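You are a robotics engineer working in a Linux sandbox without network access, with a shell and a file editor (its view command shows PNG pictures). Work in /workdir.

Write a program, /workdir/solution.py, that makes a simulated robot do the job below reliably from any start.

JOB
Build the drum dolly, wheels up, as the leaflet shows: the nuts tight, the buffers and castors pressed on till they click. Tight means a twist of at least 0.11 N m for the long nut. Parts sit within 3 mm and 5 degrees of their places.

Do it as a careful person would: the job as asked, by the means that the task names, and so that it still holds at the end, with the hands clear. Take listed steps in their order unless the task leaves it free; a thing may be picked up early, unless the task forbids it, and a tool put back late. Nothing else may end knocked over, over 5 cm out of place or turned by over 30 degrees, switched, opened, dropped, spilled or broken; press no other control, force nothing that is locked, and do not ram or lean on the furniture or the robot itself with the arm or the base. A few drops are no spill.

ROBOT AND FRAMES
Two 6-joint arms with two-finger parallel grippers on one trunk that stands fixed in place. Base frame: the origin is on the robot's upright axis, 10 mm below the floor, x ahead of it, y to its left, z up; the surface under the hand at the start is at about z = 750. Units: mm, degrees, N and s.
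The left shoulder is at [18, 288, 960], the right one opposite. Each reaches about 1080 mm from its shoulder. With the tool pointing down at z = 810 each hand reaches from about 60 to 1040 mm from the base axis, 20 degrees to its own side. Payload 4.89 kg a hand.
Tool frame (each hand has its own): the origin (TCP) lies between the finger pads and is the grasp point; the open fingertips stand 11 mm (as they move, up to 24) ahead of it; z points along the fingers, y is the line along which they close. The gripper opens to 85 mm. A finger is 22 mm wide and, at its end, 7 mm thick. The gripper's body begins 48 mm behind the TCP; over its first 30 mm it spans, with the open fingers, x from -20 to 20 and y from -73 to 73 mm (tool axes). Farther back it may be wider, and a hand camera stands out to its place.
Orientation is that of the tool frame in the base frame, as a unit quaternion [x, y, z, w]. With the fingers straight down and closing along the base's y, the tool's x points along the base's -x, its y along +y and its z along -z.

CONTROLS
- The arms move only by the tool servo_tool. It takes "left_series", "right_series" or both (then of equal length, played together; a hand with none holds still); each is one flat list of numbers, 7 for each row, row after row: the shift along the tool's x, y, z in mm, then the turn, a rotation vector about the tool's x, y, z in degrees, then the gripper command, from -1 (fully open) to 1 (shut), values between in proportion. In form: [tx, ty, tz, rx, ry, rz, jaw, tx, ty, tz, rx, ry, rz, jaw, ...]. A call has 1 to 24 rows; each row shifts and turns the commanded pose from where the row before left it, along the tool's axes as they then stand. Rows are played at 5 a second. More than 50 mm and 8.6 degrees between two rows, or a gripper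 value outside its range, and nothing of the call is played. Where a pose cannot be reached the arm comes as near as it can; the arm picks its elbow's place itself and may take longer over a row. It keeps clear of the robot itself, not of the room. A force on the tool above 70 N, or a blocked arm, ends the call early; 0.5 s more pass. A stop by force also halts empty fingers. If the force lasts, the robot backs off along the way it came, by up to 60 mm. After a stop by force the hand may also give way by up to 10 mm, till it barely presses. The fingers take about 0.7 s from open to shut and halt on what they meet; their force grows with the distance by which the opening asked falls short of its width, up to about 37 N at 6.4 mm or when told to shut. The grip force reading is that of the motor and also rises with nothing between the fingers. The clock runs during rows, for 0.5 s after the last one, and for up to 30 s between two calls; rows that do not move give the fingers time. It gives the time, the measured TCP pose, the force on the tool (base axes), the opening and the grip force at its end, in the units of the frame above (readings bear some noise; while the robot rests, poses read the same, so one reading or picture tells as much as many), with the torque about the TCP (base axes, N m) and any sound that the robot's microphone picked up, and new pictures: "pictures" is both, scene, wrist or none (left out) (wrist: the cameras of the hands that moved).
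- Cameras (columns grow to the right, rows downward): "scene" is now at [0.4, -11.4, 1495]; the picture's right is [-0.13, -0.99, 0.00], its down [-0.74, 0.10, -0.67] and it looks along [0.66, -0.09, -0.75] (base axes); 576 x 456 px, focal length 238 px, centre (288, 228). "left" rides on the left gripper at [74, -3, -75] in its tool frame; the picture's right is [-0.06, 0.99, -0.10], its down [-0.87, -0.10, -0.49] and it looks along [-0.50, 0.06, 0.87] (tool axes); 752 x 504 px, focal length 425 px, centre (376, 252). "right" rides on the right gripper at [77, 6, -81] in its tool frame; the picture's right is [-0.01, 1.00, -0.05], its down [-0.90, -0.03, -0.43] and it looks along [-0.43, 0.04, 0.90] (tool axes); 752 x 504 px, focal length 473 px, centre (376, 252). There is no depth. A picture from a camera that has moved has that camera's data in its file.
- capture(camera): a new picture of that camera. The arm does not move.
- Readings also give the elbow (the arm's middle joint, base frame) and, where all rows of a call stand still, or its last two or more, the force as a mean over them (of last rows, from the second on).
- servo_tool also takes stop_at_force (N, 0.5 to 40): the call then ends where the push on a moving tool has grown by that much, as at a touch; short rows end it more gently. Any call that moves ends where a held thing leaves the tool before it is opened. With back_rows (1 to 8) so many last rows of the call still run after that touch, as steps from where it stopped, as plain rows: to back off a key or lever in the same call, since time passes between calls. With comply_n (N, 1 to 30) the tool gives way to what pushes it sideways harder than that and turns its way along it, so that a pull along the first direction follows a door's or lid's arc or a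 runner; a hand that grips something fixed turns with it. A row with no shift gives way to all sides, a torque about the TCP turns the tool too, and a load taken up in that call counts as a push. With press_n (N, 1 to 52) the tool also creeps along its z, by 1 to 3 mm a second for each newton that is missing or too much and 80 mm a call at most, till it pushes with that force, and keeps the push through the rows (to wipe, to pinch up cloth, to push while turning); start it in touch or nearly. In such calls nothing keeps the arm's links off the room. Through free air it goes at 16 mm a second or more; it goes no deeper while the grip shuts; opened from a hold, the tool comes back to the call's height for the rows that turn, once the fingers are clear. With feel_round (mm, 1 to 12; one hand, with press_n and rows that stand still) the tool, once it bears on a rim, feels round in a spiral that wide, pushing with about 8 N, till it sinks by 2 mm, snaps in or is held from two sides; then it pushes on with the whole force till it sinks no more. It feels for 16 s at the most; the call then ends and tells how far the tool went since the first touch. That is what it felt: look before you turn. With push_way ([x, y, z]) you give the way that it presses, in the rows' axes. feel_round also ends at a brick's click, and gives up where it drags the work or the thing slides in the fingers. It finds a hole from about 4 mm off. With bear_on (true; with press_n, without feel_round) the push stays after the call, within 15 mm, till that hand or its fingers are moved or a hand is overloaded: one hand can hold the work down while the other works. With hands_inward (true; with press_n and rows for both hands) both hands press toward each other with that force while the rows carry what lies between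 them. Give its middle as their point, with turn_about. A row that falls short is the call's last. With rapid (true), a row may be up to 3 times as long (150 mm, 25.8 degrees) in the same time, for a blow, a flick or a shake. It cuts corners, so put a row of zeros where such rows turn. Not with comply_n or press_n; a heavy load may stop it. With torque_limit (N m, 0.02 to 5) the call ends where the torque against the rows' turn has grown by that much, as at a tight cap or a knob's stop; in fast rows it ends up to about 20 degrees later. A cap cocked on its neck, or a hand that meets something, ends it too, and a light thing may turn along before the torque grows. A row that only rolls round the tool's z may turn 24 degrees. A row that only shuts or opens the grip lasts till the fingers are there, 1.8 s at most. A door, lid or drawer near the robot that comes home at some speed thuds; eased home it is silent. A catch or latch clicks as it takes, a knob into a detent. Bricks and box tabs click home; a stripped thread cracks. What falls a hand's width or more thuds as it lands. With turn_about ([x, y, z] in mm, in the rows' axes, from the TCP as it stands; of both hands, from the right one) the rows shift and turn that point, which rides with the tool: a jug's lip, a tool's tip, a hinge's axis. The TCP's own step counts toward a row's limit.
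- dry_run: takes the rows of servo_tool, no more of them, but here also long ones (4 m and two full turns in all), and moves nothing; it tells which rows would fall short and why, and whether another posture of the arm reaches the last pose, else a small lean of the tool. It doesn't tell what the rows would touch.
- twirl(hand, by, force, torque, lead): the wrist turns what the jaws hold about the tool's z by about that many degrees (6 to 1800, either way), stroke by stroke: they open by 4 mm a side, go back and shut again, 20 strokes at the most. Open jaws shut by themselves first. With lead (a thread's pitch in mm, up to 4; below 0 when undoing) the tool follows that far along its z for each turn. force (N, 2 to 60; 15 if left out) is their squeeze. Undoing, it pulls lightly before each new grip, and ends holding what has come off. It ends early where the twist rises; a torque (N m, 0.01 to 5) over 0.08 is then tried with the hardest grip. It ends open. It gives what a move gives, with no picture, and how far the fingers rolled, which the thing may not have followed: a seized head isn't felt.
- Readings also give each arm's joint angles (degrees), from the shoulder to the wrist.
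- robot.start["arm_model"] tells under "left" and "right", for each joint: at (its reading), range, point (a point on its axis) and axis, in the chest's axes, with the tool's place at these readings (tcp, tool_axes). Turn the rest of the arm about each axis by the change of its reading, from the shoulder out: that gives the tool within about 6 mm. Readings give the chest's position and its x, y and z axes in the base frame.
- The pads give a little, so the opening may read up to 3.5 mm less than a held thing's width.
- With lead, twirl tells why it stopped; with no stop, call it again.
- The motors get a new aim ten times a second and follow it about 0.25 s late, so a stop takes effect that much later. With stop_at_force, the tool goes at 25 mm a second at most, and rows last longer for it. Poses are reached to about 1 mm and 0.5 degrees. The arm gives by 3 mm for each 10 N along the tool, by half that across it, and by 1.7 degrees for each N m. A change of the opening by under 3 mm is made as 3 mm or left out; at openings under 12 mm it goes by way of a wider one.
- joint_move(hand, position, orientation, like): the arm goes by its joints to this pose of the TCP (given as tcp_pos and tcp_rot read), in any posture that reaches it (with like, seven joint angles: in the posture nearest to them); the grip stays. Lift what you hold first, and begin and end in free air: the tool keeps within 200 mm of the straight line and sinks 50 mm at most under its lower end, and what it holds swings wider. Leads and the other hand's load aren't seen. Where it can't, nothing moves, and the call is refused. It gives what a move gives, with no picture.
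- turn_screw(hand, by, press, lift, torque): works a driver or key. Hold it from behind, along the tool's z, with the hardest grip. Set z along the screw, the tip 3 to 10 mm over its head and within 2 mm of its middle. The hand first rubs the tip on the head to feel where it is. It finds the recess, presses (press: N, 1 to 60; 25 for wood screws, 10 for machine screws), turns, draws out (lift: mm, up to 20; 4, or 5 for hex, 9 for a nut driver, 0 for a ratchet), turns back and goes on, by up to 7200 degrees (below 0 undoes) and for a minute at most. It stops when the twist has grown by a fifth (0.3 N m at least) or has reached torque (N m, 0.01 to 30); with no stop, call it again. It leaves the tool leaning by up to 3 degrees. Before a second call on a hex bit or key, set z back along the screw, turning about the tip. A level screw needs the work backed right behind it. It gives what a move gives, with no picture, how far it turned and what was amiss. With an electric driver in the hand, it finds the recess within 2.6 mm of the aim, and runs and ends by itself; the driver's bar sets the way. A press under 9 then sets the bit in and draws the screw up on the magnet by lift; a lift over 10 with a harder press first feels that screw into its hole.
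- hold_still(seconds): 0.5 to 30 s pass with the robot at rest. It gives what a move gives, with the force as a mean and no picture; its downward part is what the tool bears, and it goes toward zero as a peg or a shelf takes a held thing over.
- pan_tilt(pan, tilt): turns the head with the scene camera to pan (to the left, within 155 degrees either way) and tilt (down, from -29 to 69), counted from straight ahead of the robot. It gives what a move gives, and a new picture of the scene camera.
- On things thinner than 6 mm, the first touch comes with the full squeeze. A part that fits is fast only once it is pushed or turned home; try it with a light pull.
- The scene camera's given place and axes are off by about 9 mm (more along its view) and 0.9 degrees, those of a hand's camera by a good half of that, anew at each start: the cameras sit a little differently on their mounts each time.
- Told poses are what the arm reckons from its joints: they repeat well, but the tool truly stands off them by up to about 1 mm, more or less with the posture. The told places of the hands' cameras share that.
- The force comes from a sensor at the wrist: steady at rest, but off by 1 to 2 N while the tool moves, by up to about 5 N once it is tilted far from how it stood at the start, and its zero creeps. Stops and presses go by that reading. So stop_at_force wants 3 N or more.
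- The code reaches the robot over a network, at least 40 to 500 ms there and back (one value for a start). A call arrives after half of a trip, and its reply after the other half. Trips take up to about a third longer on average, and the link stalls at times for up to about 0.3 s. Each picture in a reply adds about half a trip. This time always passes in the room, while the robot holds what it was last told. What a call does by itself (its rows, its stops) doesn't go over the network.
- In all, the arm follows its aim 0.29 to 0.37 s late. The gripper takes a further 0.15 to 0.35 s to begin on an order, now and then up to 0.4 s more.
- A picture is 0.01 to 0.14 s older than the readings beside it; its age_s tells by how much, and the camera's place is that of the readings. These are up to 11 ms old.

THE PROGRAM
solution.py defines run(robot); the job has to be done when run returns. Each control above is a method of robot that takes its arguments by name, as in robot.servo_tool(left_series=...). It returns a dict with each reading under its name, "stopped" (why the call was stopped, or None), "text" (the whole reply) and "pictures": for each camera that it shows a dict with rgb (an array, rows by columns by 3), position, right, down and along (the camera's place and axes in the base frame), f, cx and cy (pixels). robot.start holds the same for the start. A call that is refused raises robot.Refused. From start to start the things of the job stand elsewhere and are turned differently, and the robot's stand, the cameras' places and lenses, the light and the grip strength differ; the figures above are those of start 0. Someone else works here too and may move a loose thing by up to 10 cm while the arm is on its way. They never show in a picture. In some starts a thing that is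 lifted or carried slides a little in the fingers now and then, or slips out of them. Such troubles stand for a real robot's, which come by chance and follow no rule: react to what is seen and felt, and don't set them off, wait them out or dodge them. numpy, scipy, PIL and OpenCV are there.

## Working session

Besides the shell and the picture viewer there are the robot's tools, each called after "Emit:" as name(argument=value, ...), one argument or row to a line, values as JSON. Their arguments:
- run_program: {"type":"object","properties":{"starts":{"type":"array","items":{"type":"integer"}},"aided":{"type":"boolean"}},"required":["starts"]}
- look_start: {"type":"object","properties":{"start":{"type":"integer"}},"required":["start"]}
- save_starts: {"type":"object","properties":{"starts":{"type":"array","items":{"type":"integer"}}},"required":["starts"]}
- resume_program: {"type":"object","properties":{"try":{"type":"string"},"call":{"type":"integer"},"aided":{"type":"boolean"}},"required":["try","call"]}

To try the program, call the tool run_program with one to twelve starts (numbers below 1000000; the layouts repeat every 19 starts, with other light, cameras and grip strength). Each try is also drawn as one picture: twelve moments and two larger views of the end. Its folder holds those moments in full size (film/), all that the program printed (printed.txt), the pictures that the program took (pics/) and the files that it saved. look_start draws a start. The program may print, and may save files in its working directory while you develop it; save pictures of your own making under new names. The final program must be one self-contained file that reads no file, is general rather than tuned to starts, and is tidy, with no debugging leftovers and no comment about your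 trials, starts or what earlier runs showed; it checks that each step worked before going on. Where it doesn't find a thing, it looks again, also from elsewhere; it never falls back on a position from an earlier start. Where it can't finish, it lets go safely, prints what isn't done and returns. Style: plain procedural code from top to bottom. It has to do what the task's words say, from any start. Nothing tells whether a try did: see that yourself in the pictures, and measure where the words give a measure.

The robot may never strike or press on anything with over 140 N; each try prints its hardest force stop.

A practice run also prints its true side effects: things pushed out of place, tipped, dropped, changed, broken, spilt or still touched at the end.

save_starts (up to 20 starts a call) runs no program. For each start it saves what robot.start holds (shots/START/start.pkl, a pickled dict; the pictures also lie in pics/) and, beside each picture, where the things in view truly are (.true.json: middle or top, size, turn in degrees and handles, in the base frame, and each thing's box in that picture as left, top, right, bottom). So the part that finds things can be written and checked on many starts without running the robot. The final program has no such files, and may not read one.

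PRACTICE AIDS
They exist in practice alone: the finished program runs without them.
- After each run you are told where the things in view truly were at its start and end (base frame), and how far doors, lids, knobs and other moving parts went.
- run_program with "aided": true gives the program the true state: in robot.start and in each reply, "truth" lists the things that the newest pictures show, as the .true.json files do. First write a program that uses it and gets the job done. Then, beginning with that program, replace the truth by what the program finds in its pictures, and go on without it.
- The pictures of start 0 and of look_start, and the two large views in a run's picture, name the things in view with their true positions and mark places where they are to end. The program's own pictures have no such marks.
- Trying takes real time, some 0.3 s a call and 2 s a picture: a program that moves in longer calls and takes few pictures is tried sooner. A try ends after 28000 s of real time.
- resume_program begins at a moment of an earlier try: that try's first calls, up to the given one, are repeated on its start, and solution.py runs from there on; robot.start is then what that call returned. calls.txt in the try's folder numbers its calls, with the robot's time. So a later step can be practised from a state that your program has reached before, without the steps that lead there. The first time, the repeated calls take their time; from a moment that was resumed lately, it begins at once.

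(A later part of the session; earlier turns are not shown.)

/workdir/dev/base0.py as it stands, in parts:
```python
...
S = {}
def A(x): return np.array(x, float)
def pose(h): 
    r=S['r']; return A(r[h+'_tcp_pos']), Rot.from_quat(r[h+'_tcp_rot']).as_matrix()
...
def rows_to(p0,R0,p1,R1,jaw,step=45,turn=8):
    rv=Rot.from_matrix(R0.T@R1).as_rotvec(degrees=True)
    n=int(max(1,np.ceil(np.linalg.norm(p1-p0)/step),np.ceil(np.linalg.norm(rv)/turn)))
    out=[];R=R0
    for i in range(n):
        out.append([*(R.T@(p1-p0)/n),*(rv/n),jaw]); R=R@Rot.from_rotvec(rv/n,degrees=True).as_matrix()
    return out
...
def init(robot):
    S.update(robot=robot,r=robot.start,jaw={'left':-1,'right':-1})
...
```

Emit:
run_program(
  starts=[1],
  aided=true,
)

```text
start 1: the program ran to its end; ended at 33 s after 34 calls; force stops 0; side effects: none; picture: runs/004_start1/film.png
truly, at the start (base frame, mm): dolly pan middle [638.0, -22.0, 769.0], turned -92.0 degrees; dolly leg middle [603.0, 172.0, 751.0], turned 5.0 degrees; thick washer middle [701.0, 361.0, 758.0], turned -87.0 degrees; dolly leg middle [601.0, 333.0, 751.0], turned 66.0 degrees; thick washer middle [705.0, 302.0, 758.0], turned 76.0 degrees; dolly leg middle [888.0, 420.0, 751.0], turned -96.0 degrees; thick washer middle [707.0, 250.0, 758.0], turned -82.0 degrees; dolly leg middle [505.0, 341.0, 751.0], turned -104.0 degrees; thick washer middle [715.0, 194.0, 758.0], turned 89.0 degrees; long nut middle [925.0, 311.0, 747.0], turned -169.0 degrees; swivel castor middle [924.0, -253.0, 752.0], turned -79.0 degrees; round buffer middle [528.0, -253.0, 749.0], turned 174.0 degrees; long nut middle [508.0, 177.0, 747.0], turned 24.0 degrees; swivel castor middle [645.0, -398.0, 752.0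], turned -154.0 degrees; round buffer middle [929.0, -423.0, 749.0], turned 159.0 degrees; long nut middle [637.0, 244.0, 747.0], turned 28.0 degrees
truly, at the end (base frame, mm): dolly pan middle [638.0, -22.0, 769.0], turned -92.0 degrees; dolly leg middle [603.0, 172.0, 751.0], turned 5.0 degrees; dolly leg middle [601.0, 333.0, 751.0], turned 66.0 degrees; thick washer middle [705.0, 302.0, 758.0], turned 76.0 degrees; dolly leg middle [888.0, 420.0, 751.0], turned -96.0 degrees; thick washer middle [707.0, 250.0, 758.0], turned -82.0 degrees; thick washer middle [715.0, 194.0, 758.0], turned 89.0 degrees; long nut middle [925.0, 311.0, 747.0], turned -169.0 degrees; swivel castor middle [924.0, -253.0, 752.0], turned -79.0 degrees; round buffer middle [528.0, -253.0, 749.0], turned 174.0 degrees; long nut middle [508.0, 177.0, 747.0], turned 24.0 degrees; swivel castor middle [645.0, -398.0, 752.0], turned -154.0 degrees; round buffer middle [929.0, -423.0, 749.0], turned 159.0 degrees; long nut middle [637.0, 244.0, 747.0], turned 28.0 degrees; swivel castor middle [539.0, -420.0, 752.0], turned -86.0 degrees; round buffer middle [619.0, -240.0, 749.0], turned -105.0 degrees
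0.1 0. ] [-0.32 -0.28  0.13] t 10.7 F [0.7, 0.3, 0.5] w 85.3 [25.7, 45.3, 0.0, 87.6, 175.3, 107.6, 18.8]
move right [ 683. -110.  900.] err [-0.3 -0.5 -0.1] [ 0.23 -0.11 -0.11] t 12.8 F [0.6, -0.2, 0.0] w 85.3 [15.4, 33.0, 0.0, 83.4, 116.5, 90.3, 15.3]
move right [ 620. -110.  840.] err [0.2 1.1 0.4] [-0.23 -0.11 -0.11] t 14.1 F [0.5, -0.2, -0.1] w 85.3 [16.9, 30.8, 0.0, 97.4, 128.4, 89.9, 16.8]
move right [ 560. -110.  820.] err [ 0.2 -0.1  0.5] [-0.04  0.08 -0.11] t 16.2 F [0.7, -0.6, 0.4] w 85.3 [26.0, 36.2, 0.0, 128.1, 206.2, 108.0, 18.9]
move right [ 600. -350.  900.] err [-1.3 -0.8 -0.1] [0.11 0.11 0.34] t 18.5 F [0.0, 0.3, -0.3] w 85.3 [-6.9, 14.8, 0.0, 110.9, 125.6, 90.2, -6.6]
move right [ 699. -521.  830.] err [ 0.4  0.3 -0.4] [-0.11  0.23  0.23] t 20.4 F [-0.1, 0.2, 0.5] w 85.3 [-20.9, 32.6, 0.0, 96.3, 128.7, 90.0, -20.7]
move right [ 701. -434.  810.] err [ 0.  -0.1 -0.1] [ 0.23 -0.34 -0.23] t 21.8 F [-0.1, -0.7, 0.2] w 85.3 [-13.3, 33.5, 0.0, 98.6, 132.5, 90.1, -13.5]
move right [ 670. -480.  810.] err [-0.7  0.5  0.4] [-0.15  0.23 -0.06] t 23.9 F [0.1, -0.5, 0.2] w 85.3 [-25.4, 37.5, 0.0, 129.4, 208.7, 72.2, -18.7]
move left [599. 101. 830.] err [-2.7 -0.3 -0.5] [0.   0.34 0.34] t 26.4 F [-0.4, 0.6, -0.2] w 85.3 [18.3, 30.2, 0.0, 100.4, 130.2, 89.9, 18.0]
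move left [743. 146. 820.] err [0.9 0.7 0.3] [ 0.    0.23 -0.23] t 28.1 F [-0.1, 0.5, -0.2] w 85.3 [11.3, 43.3, 0.0, 78.5, 121.6, 90.0, 11.5]
move left [710. 146. 810.] err [-0.6  0.3  0.3] [ 0.26 -0.18  0.02] t 30.2 F [0.9, -0.4, -1.3] w 85.3 [15.6, 43.9, 0.0, 110.8, 198.9, 100.8, 11.2]
move left [570. 101. 810.] err [ 0.6  0.4 -1.4] [-0.12 -0.18  0.3 ] t 32.2 F [0.5, 0.7, -1.5] w 85.3 [26.6, 39.0, 0.0, 125.6, 206.6, 108.6, 19.1]
t: 32.2
left_tcp_pos: [570.6, 101.4, 808.6]
left_tcp_rot: [0.002, 0.923, 0.002, 0.384]
left_force: [0.5, 0.7, -1.5]
left_ft_torque: [-0.04, -0.05, -0.05]
left_width: 85.3
left_grip_force: 0.1
left_joint angles: [26.6, 39.0, 0.0, 125.6, 206.6, 108.6, 19.1]
left_elbow: [296.1, 294.1, 1290.0]
right_tcp_pos: [669.5, -479.9, 809.9]
right_tcp_rot: [-0.002, 0.925, 0.002, 0.381]
right_force: [0.7, -0.5, 0.4]
right_ft_torque: [-0.02, 0.08, 0.1]
right_width: 85.3
right_grip_force: 0.1
right_joint angles: [-25.5, 37.6, 0.0, 129.3, 208.7, 72.1, -18.7]
right_elbow: [297.0, -524.9, 1296.9]
left joints allow a turn about the tool's z of: [190.0, -150.0]
chest position: [-0.1, 0.1, 960.0]
chest axes: [[1.0, 0.0, 0.0], [0.0, 1.0, 0.0], [0.0, 0.0, 1.0]]
head pan, tilt: [-0.8, 48.7]
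```

```bash
cd /workdir && ls runs/004_start1/pics/*.png | tr '\n' ' ' && cat > dev/mont.py <<'EOF'
#!/usr/bin/env python3
# mont.py out cols scale files...   (hand pictures turned upright unless NOROT)
import sys,cv2,os,numpy as np
out,cols,sc=sys.argv[1],int(sys.argv[2]),float(sys.argv[3])
ims=[]
crop=os.environ.get('CROP')
for f in sys.argv[4:]:
    im=cv2.imread(f)
    if crop:
        a,b,c,d=map(int,crop.split(',')); im=im[b:d,a:c]
    if os.environ.get('ROT'): im=im[::-1,::-1]
    im=cv2.resize(im,None,fx=sc,fy=sc,interpolation=cv2.INTER_AREA if sc<1 else cv2.INTER_CUBIC)
    cv2.putText(im,os.path.basename(f)[:-4],(3,14),0,0.45,(0,255,255),1)
    ims.append(im)
H=max(i.shape[0] for i in ims);W=max(i.shape[1] for i in ims)
rows=(len(ims)+cols-1)//cols
M=np.zeros((rows*H,cols*W,3),np.uint8)
for k,im in enumerate(ims): M[k//cols*H:k//cols*H+im.shape[0],k%cols*W:k%cols*W+im.shape[1]]=im
cv2.imwrite(out,M)
EOF
chmod +x dev/mont.py; f=(runs/004_start1/pics/*.png); ROT=1 dev/mont.py v/a.png 2 1 ${f[@]:0:4}
```

```text
runs/004_start1/pics/000_left.png runs/004_start1/pics/000_right.png runs/004_start1/pics/000_scene.png runs/004_start1/pics/003_right.png runs/004_start1/pics/006_right.png runs/004_start1/pics/008_right.png runs/004_start1/pics/010_right.png runs/004_start1/pics/013_right.png runs/004_start1/pics/015_right.png runs/004_start1/pics/017_right.png runs/004_start1/pics/020_right.png runs/004_start1/pics/022_right.png runs/004_start1/pics/024_right.png runs/004_start1/pics/027_right.png runs/004_start1/pics/029_right.png runs/004_start1/pics/031_left.png runs/004_start1/pics/034_left.png runs/004_start1/pics/036_left.png runs/004_start1/pics/038_left.png runs/004_start1/pics/039_scene.png 
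```

View /workdir/v/a.png

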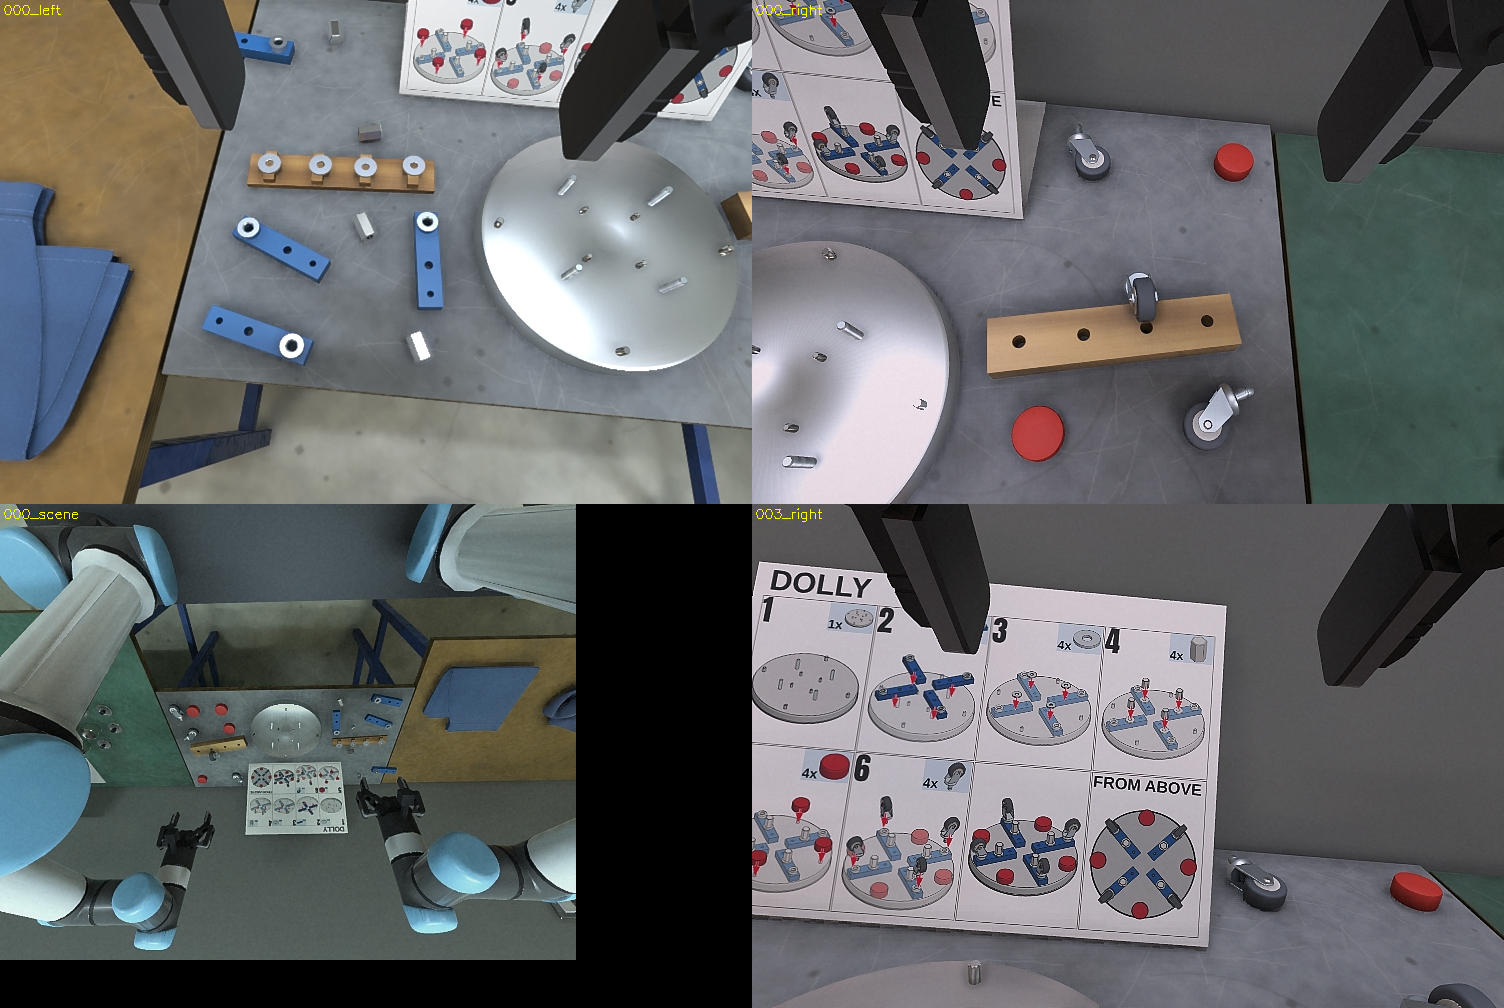

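```bash
cd /workdir && p=runs/004_start1/pics; ROT=1 dev/mont.py v/a.png 2 1 $p/008_right.png $p/010_right.png $p/013_right.png $p/015_right.png $p/017_right.png $p/020_right.png;  ROT=1 dev/mont.py v/b.png 2 1 $p/022_right.png $p/027_right.png $p/029_right.png $p/031_left.png $p/034_left.png $p/038_left.png
```

```text
(no output)
```

View /workdir/v/a.png

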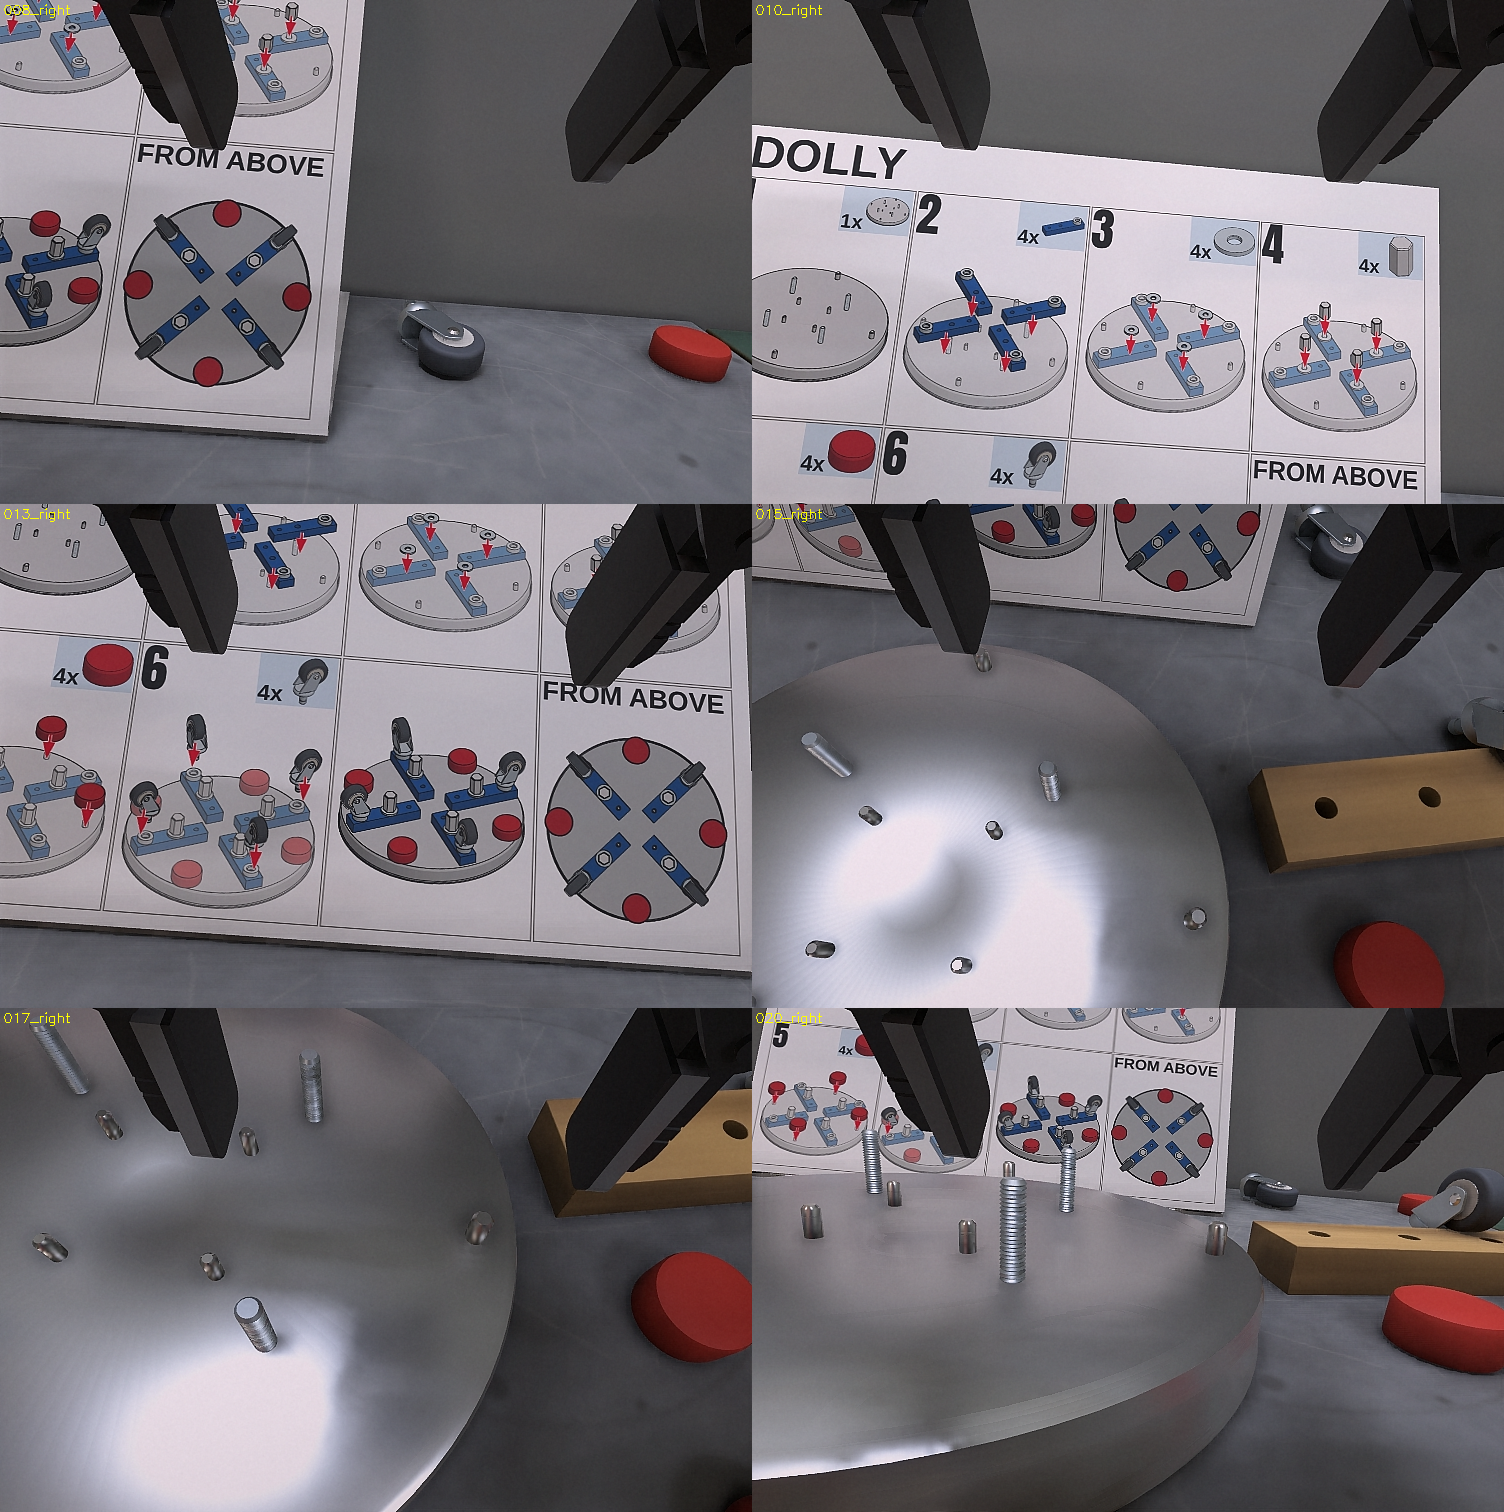

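View /workdir/v/b.png

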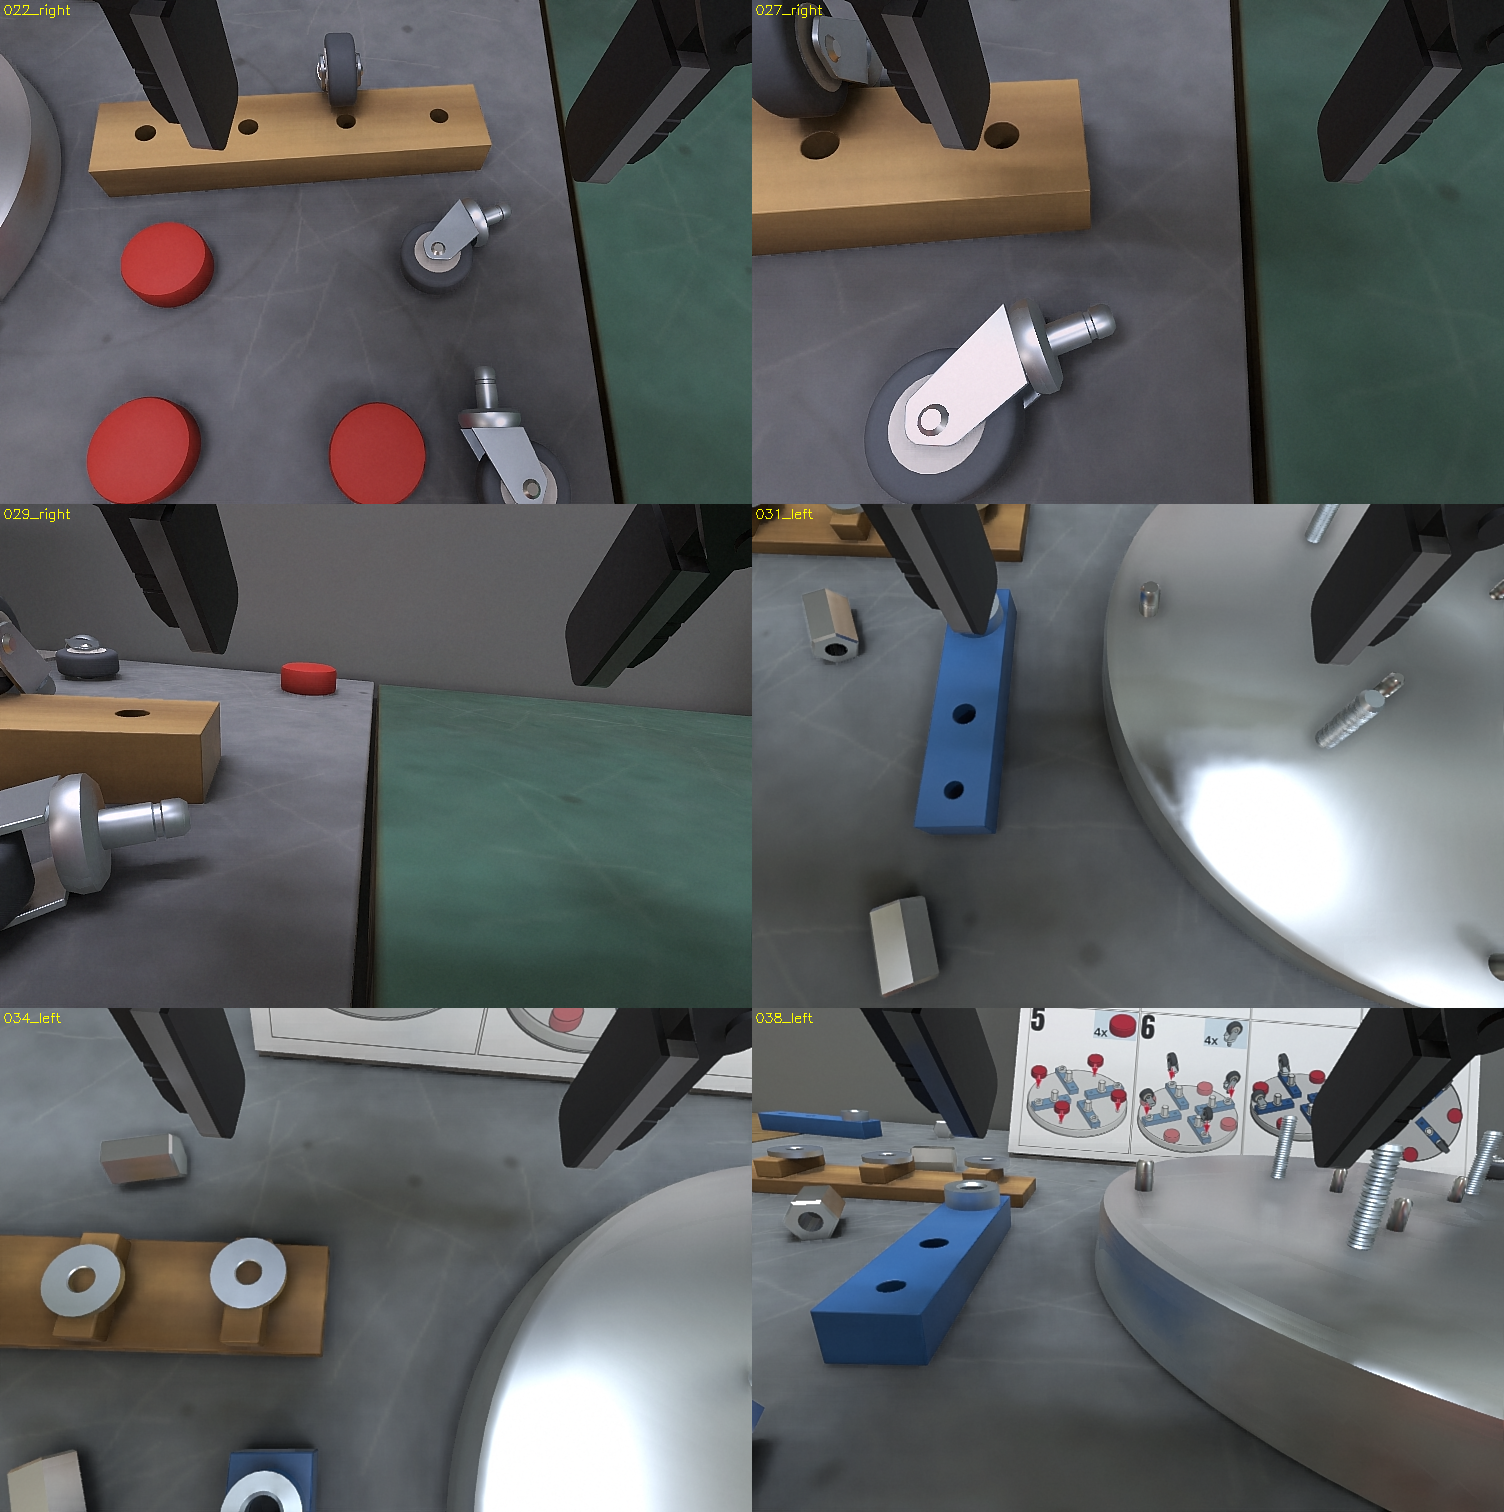

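View /workdir/runs/004_start1/film.png

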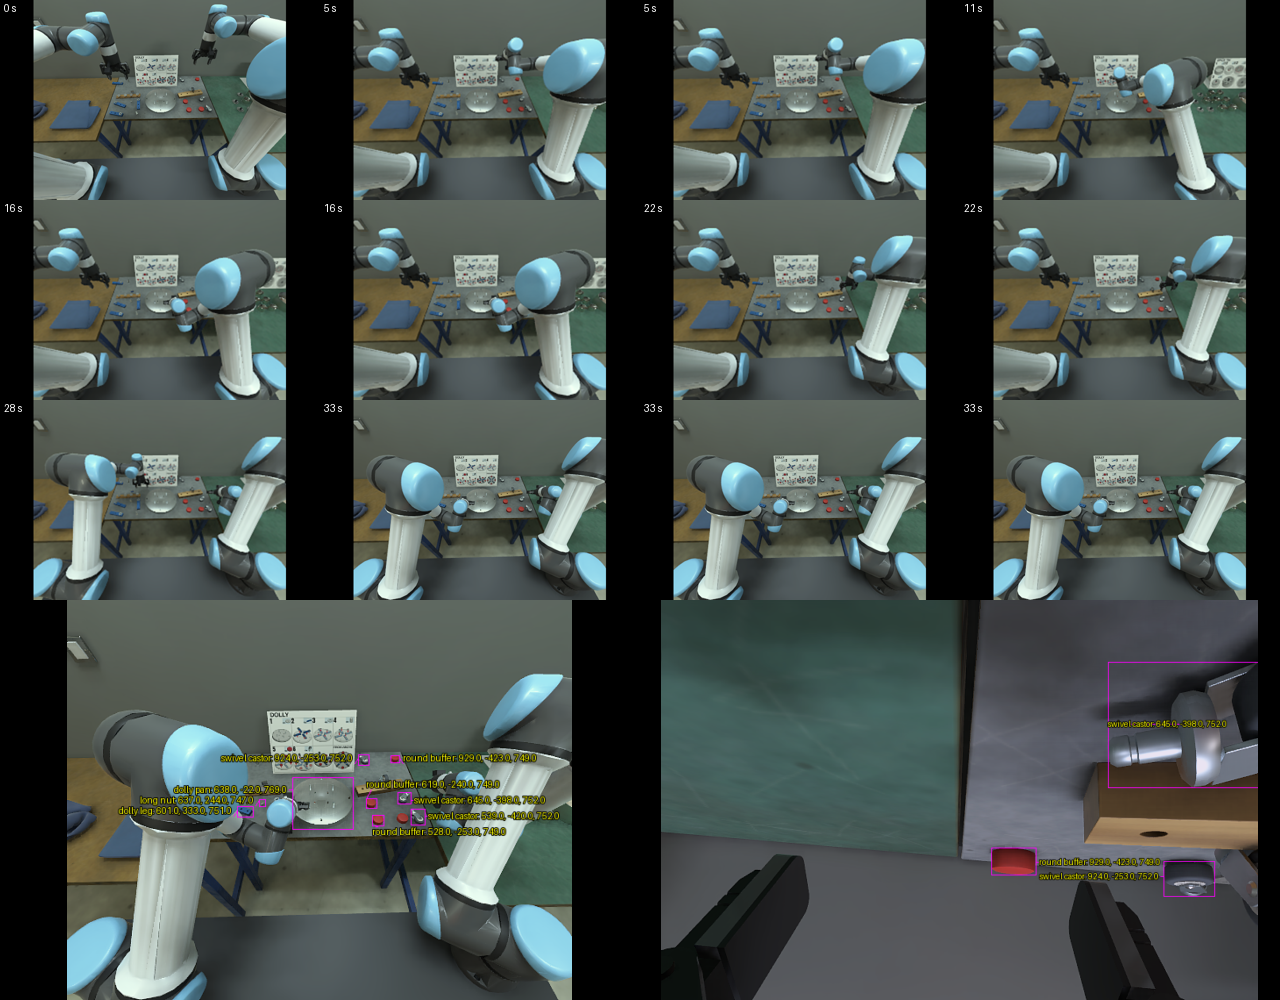

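```bash
cd /workdir && df -h . | tail -1 && cat > dev/u.py <<'EOF'
import numpy as np, cv2, json, glob, pickle, os
from scipy.spatial.transform import Rotation as Rot
np.set_printoptions(precision=2, suppress=True, linewidth=160)
def load(f):
    f=f[:-4] if f.endswith('.png') else f
    d=json.load(open(f+'.json')); d['rgb']=cv2.imread(f+'.png')[:,:,::-1].copy(); d['name']=os.path.basename(f)
    return d
def ray(d,u,v,rot=False):
    if rot: u,v=751-u,503-v
    w=np.array(d['along'])+np.array(d['right'])*(u+.5-d['cx'])/d['f']+np.array(d['down'])*(v+.5-d['cy'])/d['f']
    return np.array(d['position']),w/np.linalg.norm(w)
def tri(rays):
    M=sum(np.eye(3)-np.outer(w,w) for o,w in rays); b=sum((np.eye(3)-np.outer(w,w))@o for o,w in rays)
    return np.linalg.solve(M,b)
EOF
cd dev && python3 -c "
from u import *
p='../runs/004_start1/pics/'
a,b,c,d=[load(p+n+'_right') for n in ('003','010','008','015')]
print(tri([ray(a,474,101,1),ray(b,686,188,1)]))
print(tri([ray(a,456,443,1),ray(c,327,436,1),ray(d,503,122,1)]))
e=load(p+'000_right'); print(tri([ray(e,294,102,1),ray(c,350,294,1)]))
for uv in ((520,125),(555,500)):
    o,w=ray(e,*uv,1); print(o+w*(739-o[2])/w[2])
e=load(p+'000_left')
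for uv in ((163,373),(750,420),(258,0)):
    o,w=ray(e,*uv,1); print(o+w*(739-o[2])/w[2])
"
```

```text
/dev/vda        252G  1.5G   80G   2% /
[ 957.47 -196.73 1004.47]
[ 828.48 -197.37  741.71]
[1002.59 -197.95  735.07]
[ 997.4  -483.58  739.  ]
[ 579.43 -480.66  739.  ]
[458.45 427.23 739.  ]
[ 466.36 -162.28  739.  ]
[980.4  432.13 739.  ]
```

```bash
cd /workdir && cat >> dev/base0.py <<'EOF'
def orient(yaw=0,pitch=0,roll=0):
    return Rot.from_euler('ZYX',[yaw,-pitch,roll],degrees=True).as_matrix()@np.diag([-1.,1,-1])
def move2(goals,pictures='wrist'):
    n=1
    for h,(p,R) in goals.items():
        n=max(n,len(rows_to(*pose(h),A(p),R,0)))
    ser={}
    for h,(p,R) in goals.items():
        p0,R0=pose(h); rv=Rot.from_matrix(R0.T@R).as_rotvec(degrees=True); out=[];Rr=R0
        for i in range(n):
            out+=[*(Rr.T@(A(p)-p0)/n),*(rv/n),S['jaw'][h]]; Rr=Rr@Rot.from_rotvec(rv/n,degrees=True).as_matrix()
        ser[h+'_series']=[float(x) for x in out+[0,0,0,0,0,0,S['jaw'][h]]*3]
    S['r']=r=S['robot'].servo_tool(**ser,pictures=pictures)
    if r['stopped']: print(r['stopped'])
    S.setdefault('log',[]).append({k:(v if k!='pictures' else {c:{a:b for a,b in q.items() if a!='rgb'} for c,q in v.items()}) for k,v in r.items()})
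    for h,(p,R) in goals.items():
        if np.linalg.norm(pose(h)[0]-p)>1.5: print(h,p,pose(h)[0]-p)
    return r
EOF
cat dev/base0.py - > solution.py <<'EOF'
import time
def run(robot):
    init(robot)
    t0=time.time()
    pan=[t for t in robot.start['truth'] if t['name']=='dolly pan'][0]['centre']
    px,py=pan[:2]
    for x,y,z,yaw,pitch,roll in [(-20,190,1080,0,-25,0),(-40,370,1080,20,-15,10),(260,390,1080,0,-15,0),(250,250,1080,-20,-15,-10),
          (120,230,1020,-70,-10,0),(60,330,1000,70,-20,0),(0,260,930,0,0,-20),(-30,160,930,-60,10,0),(0,300,900,0,-25,0)]:
        move2({'left':([px+x,py+y,z],orient(yaw,pitch,roll)),'right':([px+x,py-y,z],orient(-yaw,pitch,-roll))})
    print(time.time()-t0,S['r']['t'])
    pickle.dump(S['log'],open('log.pkl','wb'))
EOF
```

```text
(no output)
```

Emit:
run_program(
  starts=[0,1,2],
  aided=true,
)

```text
start 0: the program ran to its end; ended at 27 s after 9 calls; force stops 0; side effects: none; picture: runs/005_start0/film.png
truly, at the start (base frame, mm): dolly pan middle [683.0, -110.0, 779.0], turned -88.0 degrees; dolly leg middle [599.0, 101.0, 761.0], turned -73.0 degrees; thick washer middle [739.0, 267.0, 768.0], turned -87.0 degrees; dolly leg middle [896.0, 219.0, 761.0], turned -7.0 degrees; thick washer middle [742.0, 206.0, 768.0], turned 97.0 degrees; dolly leg middle [570.0, 302.0, 761.0], turned -10.0 degrees; thick washer middle [743.0, 146.0, 768.0], turned -89.0 degrees; dolly leg middle [588.0, 248.0, 761.0], turned -4.0 degrees; thick washer middle [747.0, 86.0, 768.0], turned 87.0 degrees; long nut middle [701.0, -434.0, 758.0], turned 113.0 degrees; swivel castor middle [699.0, -521.0, 762.0], turned -171.0 degrees; round buffer middle [813.0, 39.0, 760.0], turned -177.0 degrees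; long nut middle [669.0, 175.0, 758.0], turned 163.0 degrees; swivel castor middle [945.0, -393.0, 762.0], turned 106.0 degrees; round buffer middle [840.0, 157.0, 760.0], turned 30.0 degrees; long nut middle [972.0, -517.0, 758.0], turned 31.0 degrees
truly, at the end (base frame, mm): dolly pan middle [683.0, -110.0, 779.0], turned -88.0 degrees; dolly leg middle [599.0, 101.0, 761.0], turned -73.0 degrees; thick washer middle [739.0, 267.0, 768.0], turned -87.0 degrees; dolly leg middle [896.0, 219.0, 761.0], turned -7.0 degrees; thick washer middle [742.0, 206.0, 768.0], turned 97.0 degrees; dolly leg middle [570.0, 302.0, 761.0], turned -10.0 degrees; thick washer middle [743.0, 146.0, 768.0], turned -89.0 degrees; dolly leg middle [588.0, 248.0, 761.0], turned -4.0 degrees; thick washer middle [747.0, 86.0, 768.0], turned 87.0 degrees; long nut middle [701.0, -434.0, 758.0], turned 113.0 degrees; swivel castor middle [699.0, -521.0, 762.0], turned -171.0 degrees; round buffer middle [813.0, 39.0, 760.0], turned -177.0 degrees; long nut middle [669.0, 175.0, 758.0], turned 163.0 degrees; swivel castor middle [945.0, -393.0, 762.0], turned 106.0 degrees; round buffer middle [840.0, 157.0, 760.0], turned 30.0 degrees; swivel castor middle [596.0, -348.0, 762.0], turned 147.0 degrees
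left [943.0, 280.0, 1080] [-133.    -9.1    0.1]
right [943.0, -500.0, 1080] [-129.2    8.4    0.6]
left [933.0, 140.0, 1080] [-122.7  129.    -0.3]
right [933.0, -360.0, 1080] [-108.2 -117.9   -0.7]
16.422452449798584 27.0

start 1: the program ran to its end; ended at 26 s after 9 calls; force stops 0; side effects: none; picture: runs/005_start1/film.png
truly, at the start (base frame, mm): dolly pan middle [638.0, -22.0, 769.0], turned -92.0 degrees; dolly leg middle [603.0, 172.0, 751.0], turned 5.0 degrees; thick washer middle [701.0, 361.0, 758.0], turned -87.0 degrees; dolly leg middle [601.0, 333.0, 751.0], turned 66.0 degrees; thick washer middle [705.0, 302.0, 758.0], turned 76.0 degrees; dolly leg middle [888.0, 420.0, 751.0], turned -96.0 degrees; thick washer middle [707.0, 250.0, 758.0], turned -82.0 degrees; dolly leg middle [505.0, 341.0, 751.0], turned -104.0 degrees; thick washer middle [715.0, 194.0, 758.0], turned 89.0 degrees; long nut middle [925.0, 311.0, 747.0], turned -169.0 degrees; swivel castor middle [924.0, -253.0, 752.0], turned -79.0 degrees; round buffer middle [528.0, -253.0, 749.0], turned 174.0 degrees; long nut middle [508.0, 177.0, 747.0], turned 24.0 degrees; swivel castor middle [645.0, -398.0, 752.0], turned -154.0 degrees; round buffer middle [929.0, -423.0, 749.0], turned 159.0 degrees; long nut middle [637.0, 244.0, 747.0], turned 28.0 degrees
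truly, at the end (base frame, mm): dolly pan middle [638.0, -22.0, 769.0], turned -92.0 degrees; dolly leg middle [603.0, 172.0, 751.0], turned 5.0 degrees; thick washer middle [701.0, 361.0, 758.0], turned -87.0 degrees; dolly leg middle [601.0, 333.0, 751.0], turned 66.0 degrees; thick washer middle [705.0, 302.0, 758.0], turned 76.0 degrees; dolly leg middle [888.0, 420.0, 751.0], turned -96.0 degrees; thick washer middle [707.0, 250.0, 758.0], turned -82.0 degrees; dolly leg middle [505.0, 341.0, 751.0], turned -104.0 degrees; thick washer middle [715.0, 194.0, 758.0], turned 89.0 degrees; swivel castor middle [924.0, -253.0, 752.0], turned -79.0 degrees; round buffer middle [528.0, -253.0, 749.0], turned 174.0 degrees; long nut middle [508.0, 177.0, 747.0], turned 24.0 degrees; swivel castor middle [645.0, -398.0, 752.0], turned -154.0 degrees; long nut middle [637.0, 244.0, 747.0], turned 28.0 degrees; swivel castor middle [539.0, -420.0, 752.0], turned -86.0 degrees; round buffer middle [619.0, -240.0, 749.0], turned -105.0 degrees
left [898.0, 368.0, 1080] [-73.3  -4.4  -0.3]
right [898.0, -412.0, 1080] [-70.8   4.   -0.4]
left [888.0, 228.0, 1080] [-62.7 130.7  -1.7]
right [888.0, -272.0, 1080] [ -60.  -131.9   -0.9]
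16.400763511657715 26.2

start 2: the program ran to its end; ended at 25 s after 9 calls; force stops 0; side effects: none; picture: runs/005_start2/film.png
truly, at the start (base frame, mm): dolly pan middle [642.0, 73.0, 773.0], turned -94.0 degrees; dolly leg middle [605.0, 256.0, 754.0], turned 26.0 degrees; thick washer middle [709.0, 460.0, 762.0], turned -90.0 degrees; dolly leg middle [555.0, 320.0, 754.0], turned 19.0 degrees; thick washer middle [713.0, 401.0, 762.0], turned -91.0 degrees; dolly leg middle [537.0, 407.0, 754.0], turned -14.0 degrees; thick washer middle [712.0, 341.0, 762.0], turned 100.0 degrees; dolly leg middle [562.0, 510.0, 754.0], turned 2.0 degrees; thick washer middle [714.0, 282.0, 762.0], turned -94.0 degrees; long nut middle [765.0, 391.0, 750.0], turned -122.0 degrees; swivel castor middle [860.0, -260.0, 755.0], turned -84.0 degrees; round buffer middle [600.0, -108.0, 752.0], turned -35.0 degrees; long nut middle [525.0, -106.0, 750.0], turned -135.0 degrees; swivel castor middle [873.0, -180.0, 755.0], turned 72.0 degrees; round buffer middle [513.0, -353.0, 752.0], turned -85.0 degrees; long nut middle [655.0, 325.0, 750.0], turned 109.0 degrees
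truly, at the end (base frame, mm): dolly pan middle [642.0, 73.0, 773.0], turned -94.0 degrees; dolly leg middle [605.0, 256.0, 754.0], turned 26.0 degrees; thick washer middle [709.0, 460.0, 762.0], turned -90.0 degrees; dolly leg middle [555.0, 320.0, 754.0], turned 19.0 degrees; thick washer middle [713.0, 401.0, 762.0], turned -91.0 degrees; dolly leg middle [537.0, 407.0, 754.0], turned -14.0 degrees; thick washer middle [712.0, 341.0, 762.0], turned 100.0 degrees; dolly leg middle [562.0, 510.0, 754.0], turned 2.0 degrees; thick washer middle [714.0, 282.0, 762.0], turned -94.0 degrees; swivel castor middle [860.0, -260.0, 755.0], turned -84.0 degrees; round buffer middle [600.0, -108.0, 752.0], turned -35.0 degrees; long nut middle [525.0, -106.0, 750.0], turned -135.0 degrees; swivel castor middle [873.0, -180.0, 755.0], turned 72.0 degrees; round buffer middle [513.0, -353.0, 752.0], turned -85.0 degrees; long nut middle [655.0, 325.0, 750.0], turned 109.0 degrees; swivel castor middle [832.0, -313.0, 761.0], turned 138.0 degrees
left [902.0, 463.0, 1080] [-74.7  -4.1   0.5]
right [902.0, -317.0, 1080] [-82.5   5.8  -1.1]
left [892.0, 323.0, 1080] [-62.8 126.5  -0.7]
right [892.0, -177.0, 1080] [ -72.2 -131.5   -1.1]
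15.577514886856079 25.4
```

```bash
cd /workdir; ls runs runs/005*
```

```text
runs:
002_start1
003_start0
004_start1
005_start0
005_start1
005_start2

runs/005_start0:
calls.txt
film
film.png
log.pkl
pics
printed.txt
solution.py

runs/005_start1:
calls.txt
film
film.png
log.pkl
pics
printed.txt
solution.py

runs/005_start2:
calls.txt
film
film.png
log.pkl
pics
printed.txt
solution.py
```

```bash
cd /workdir && p=runs/005_start2/pics; ls $p | grep png | tr '\n' ' '; ROT=1 dev/mont.py v/a.png 4 0.55 $p/*_left.png $p/*_right.png
```

```text
000_left.png 000_right.png 000_scene.png 001_left.png 001_right.png 002_left.png 002_right.png 003_left.png 003_right.png 005_left.png 005_right.png 006_left.png 006_right.png 007_left.png 007_right.png 009_left.png 009_right.png 010_left.png 010_right.png 012_left.png 012_right.png 
```

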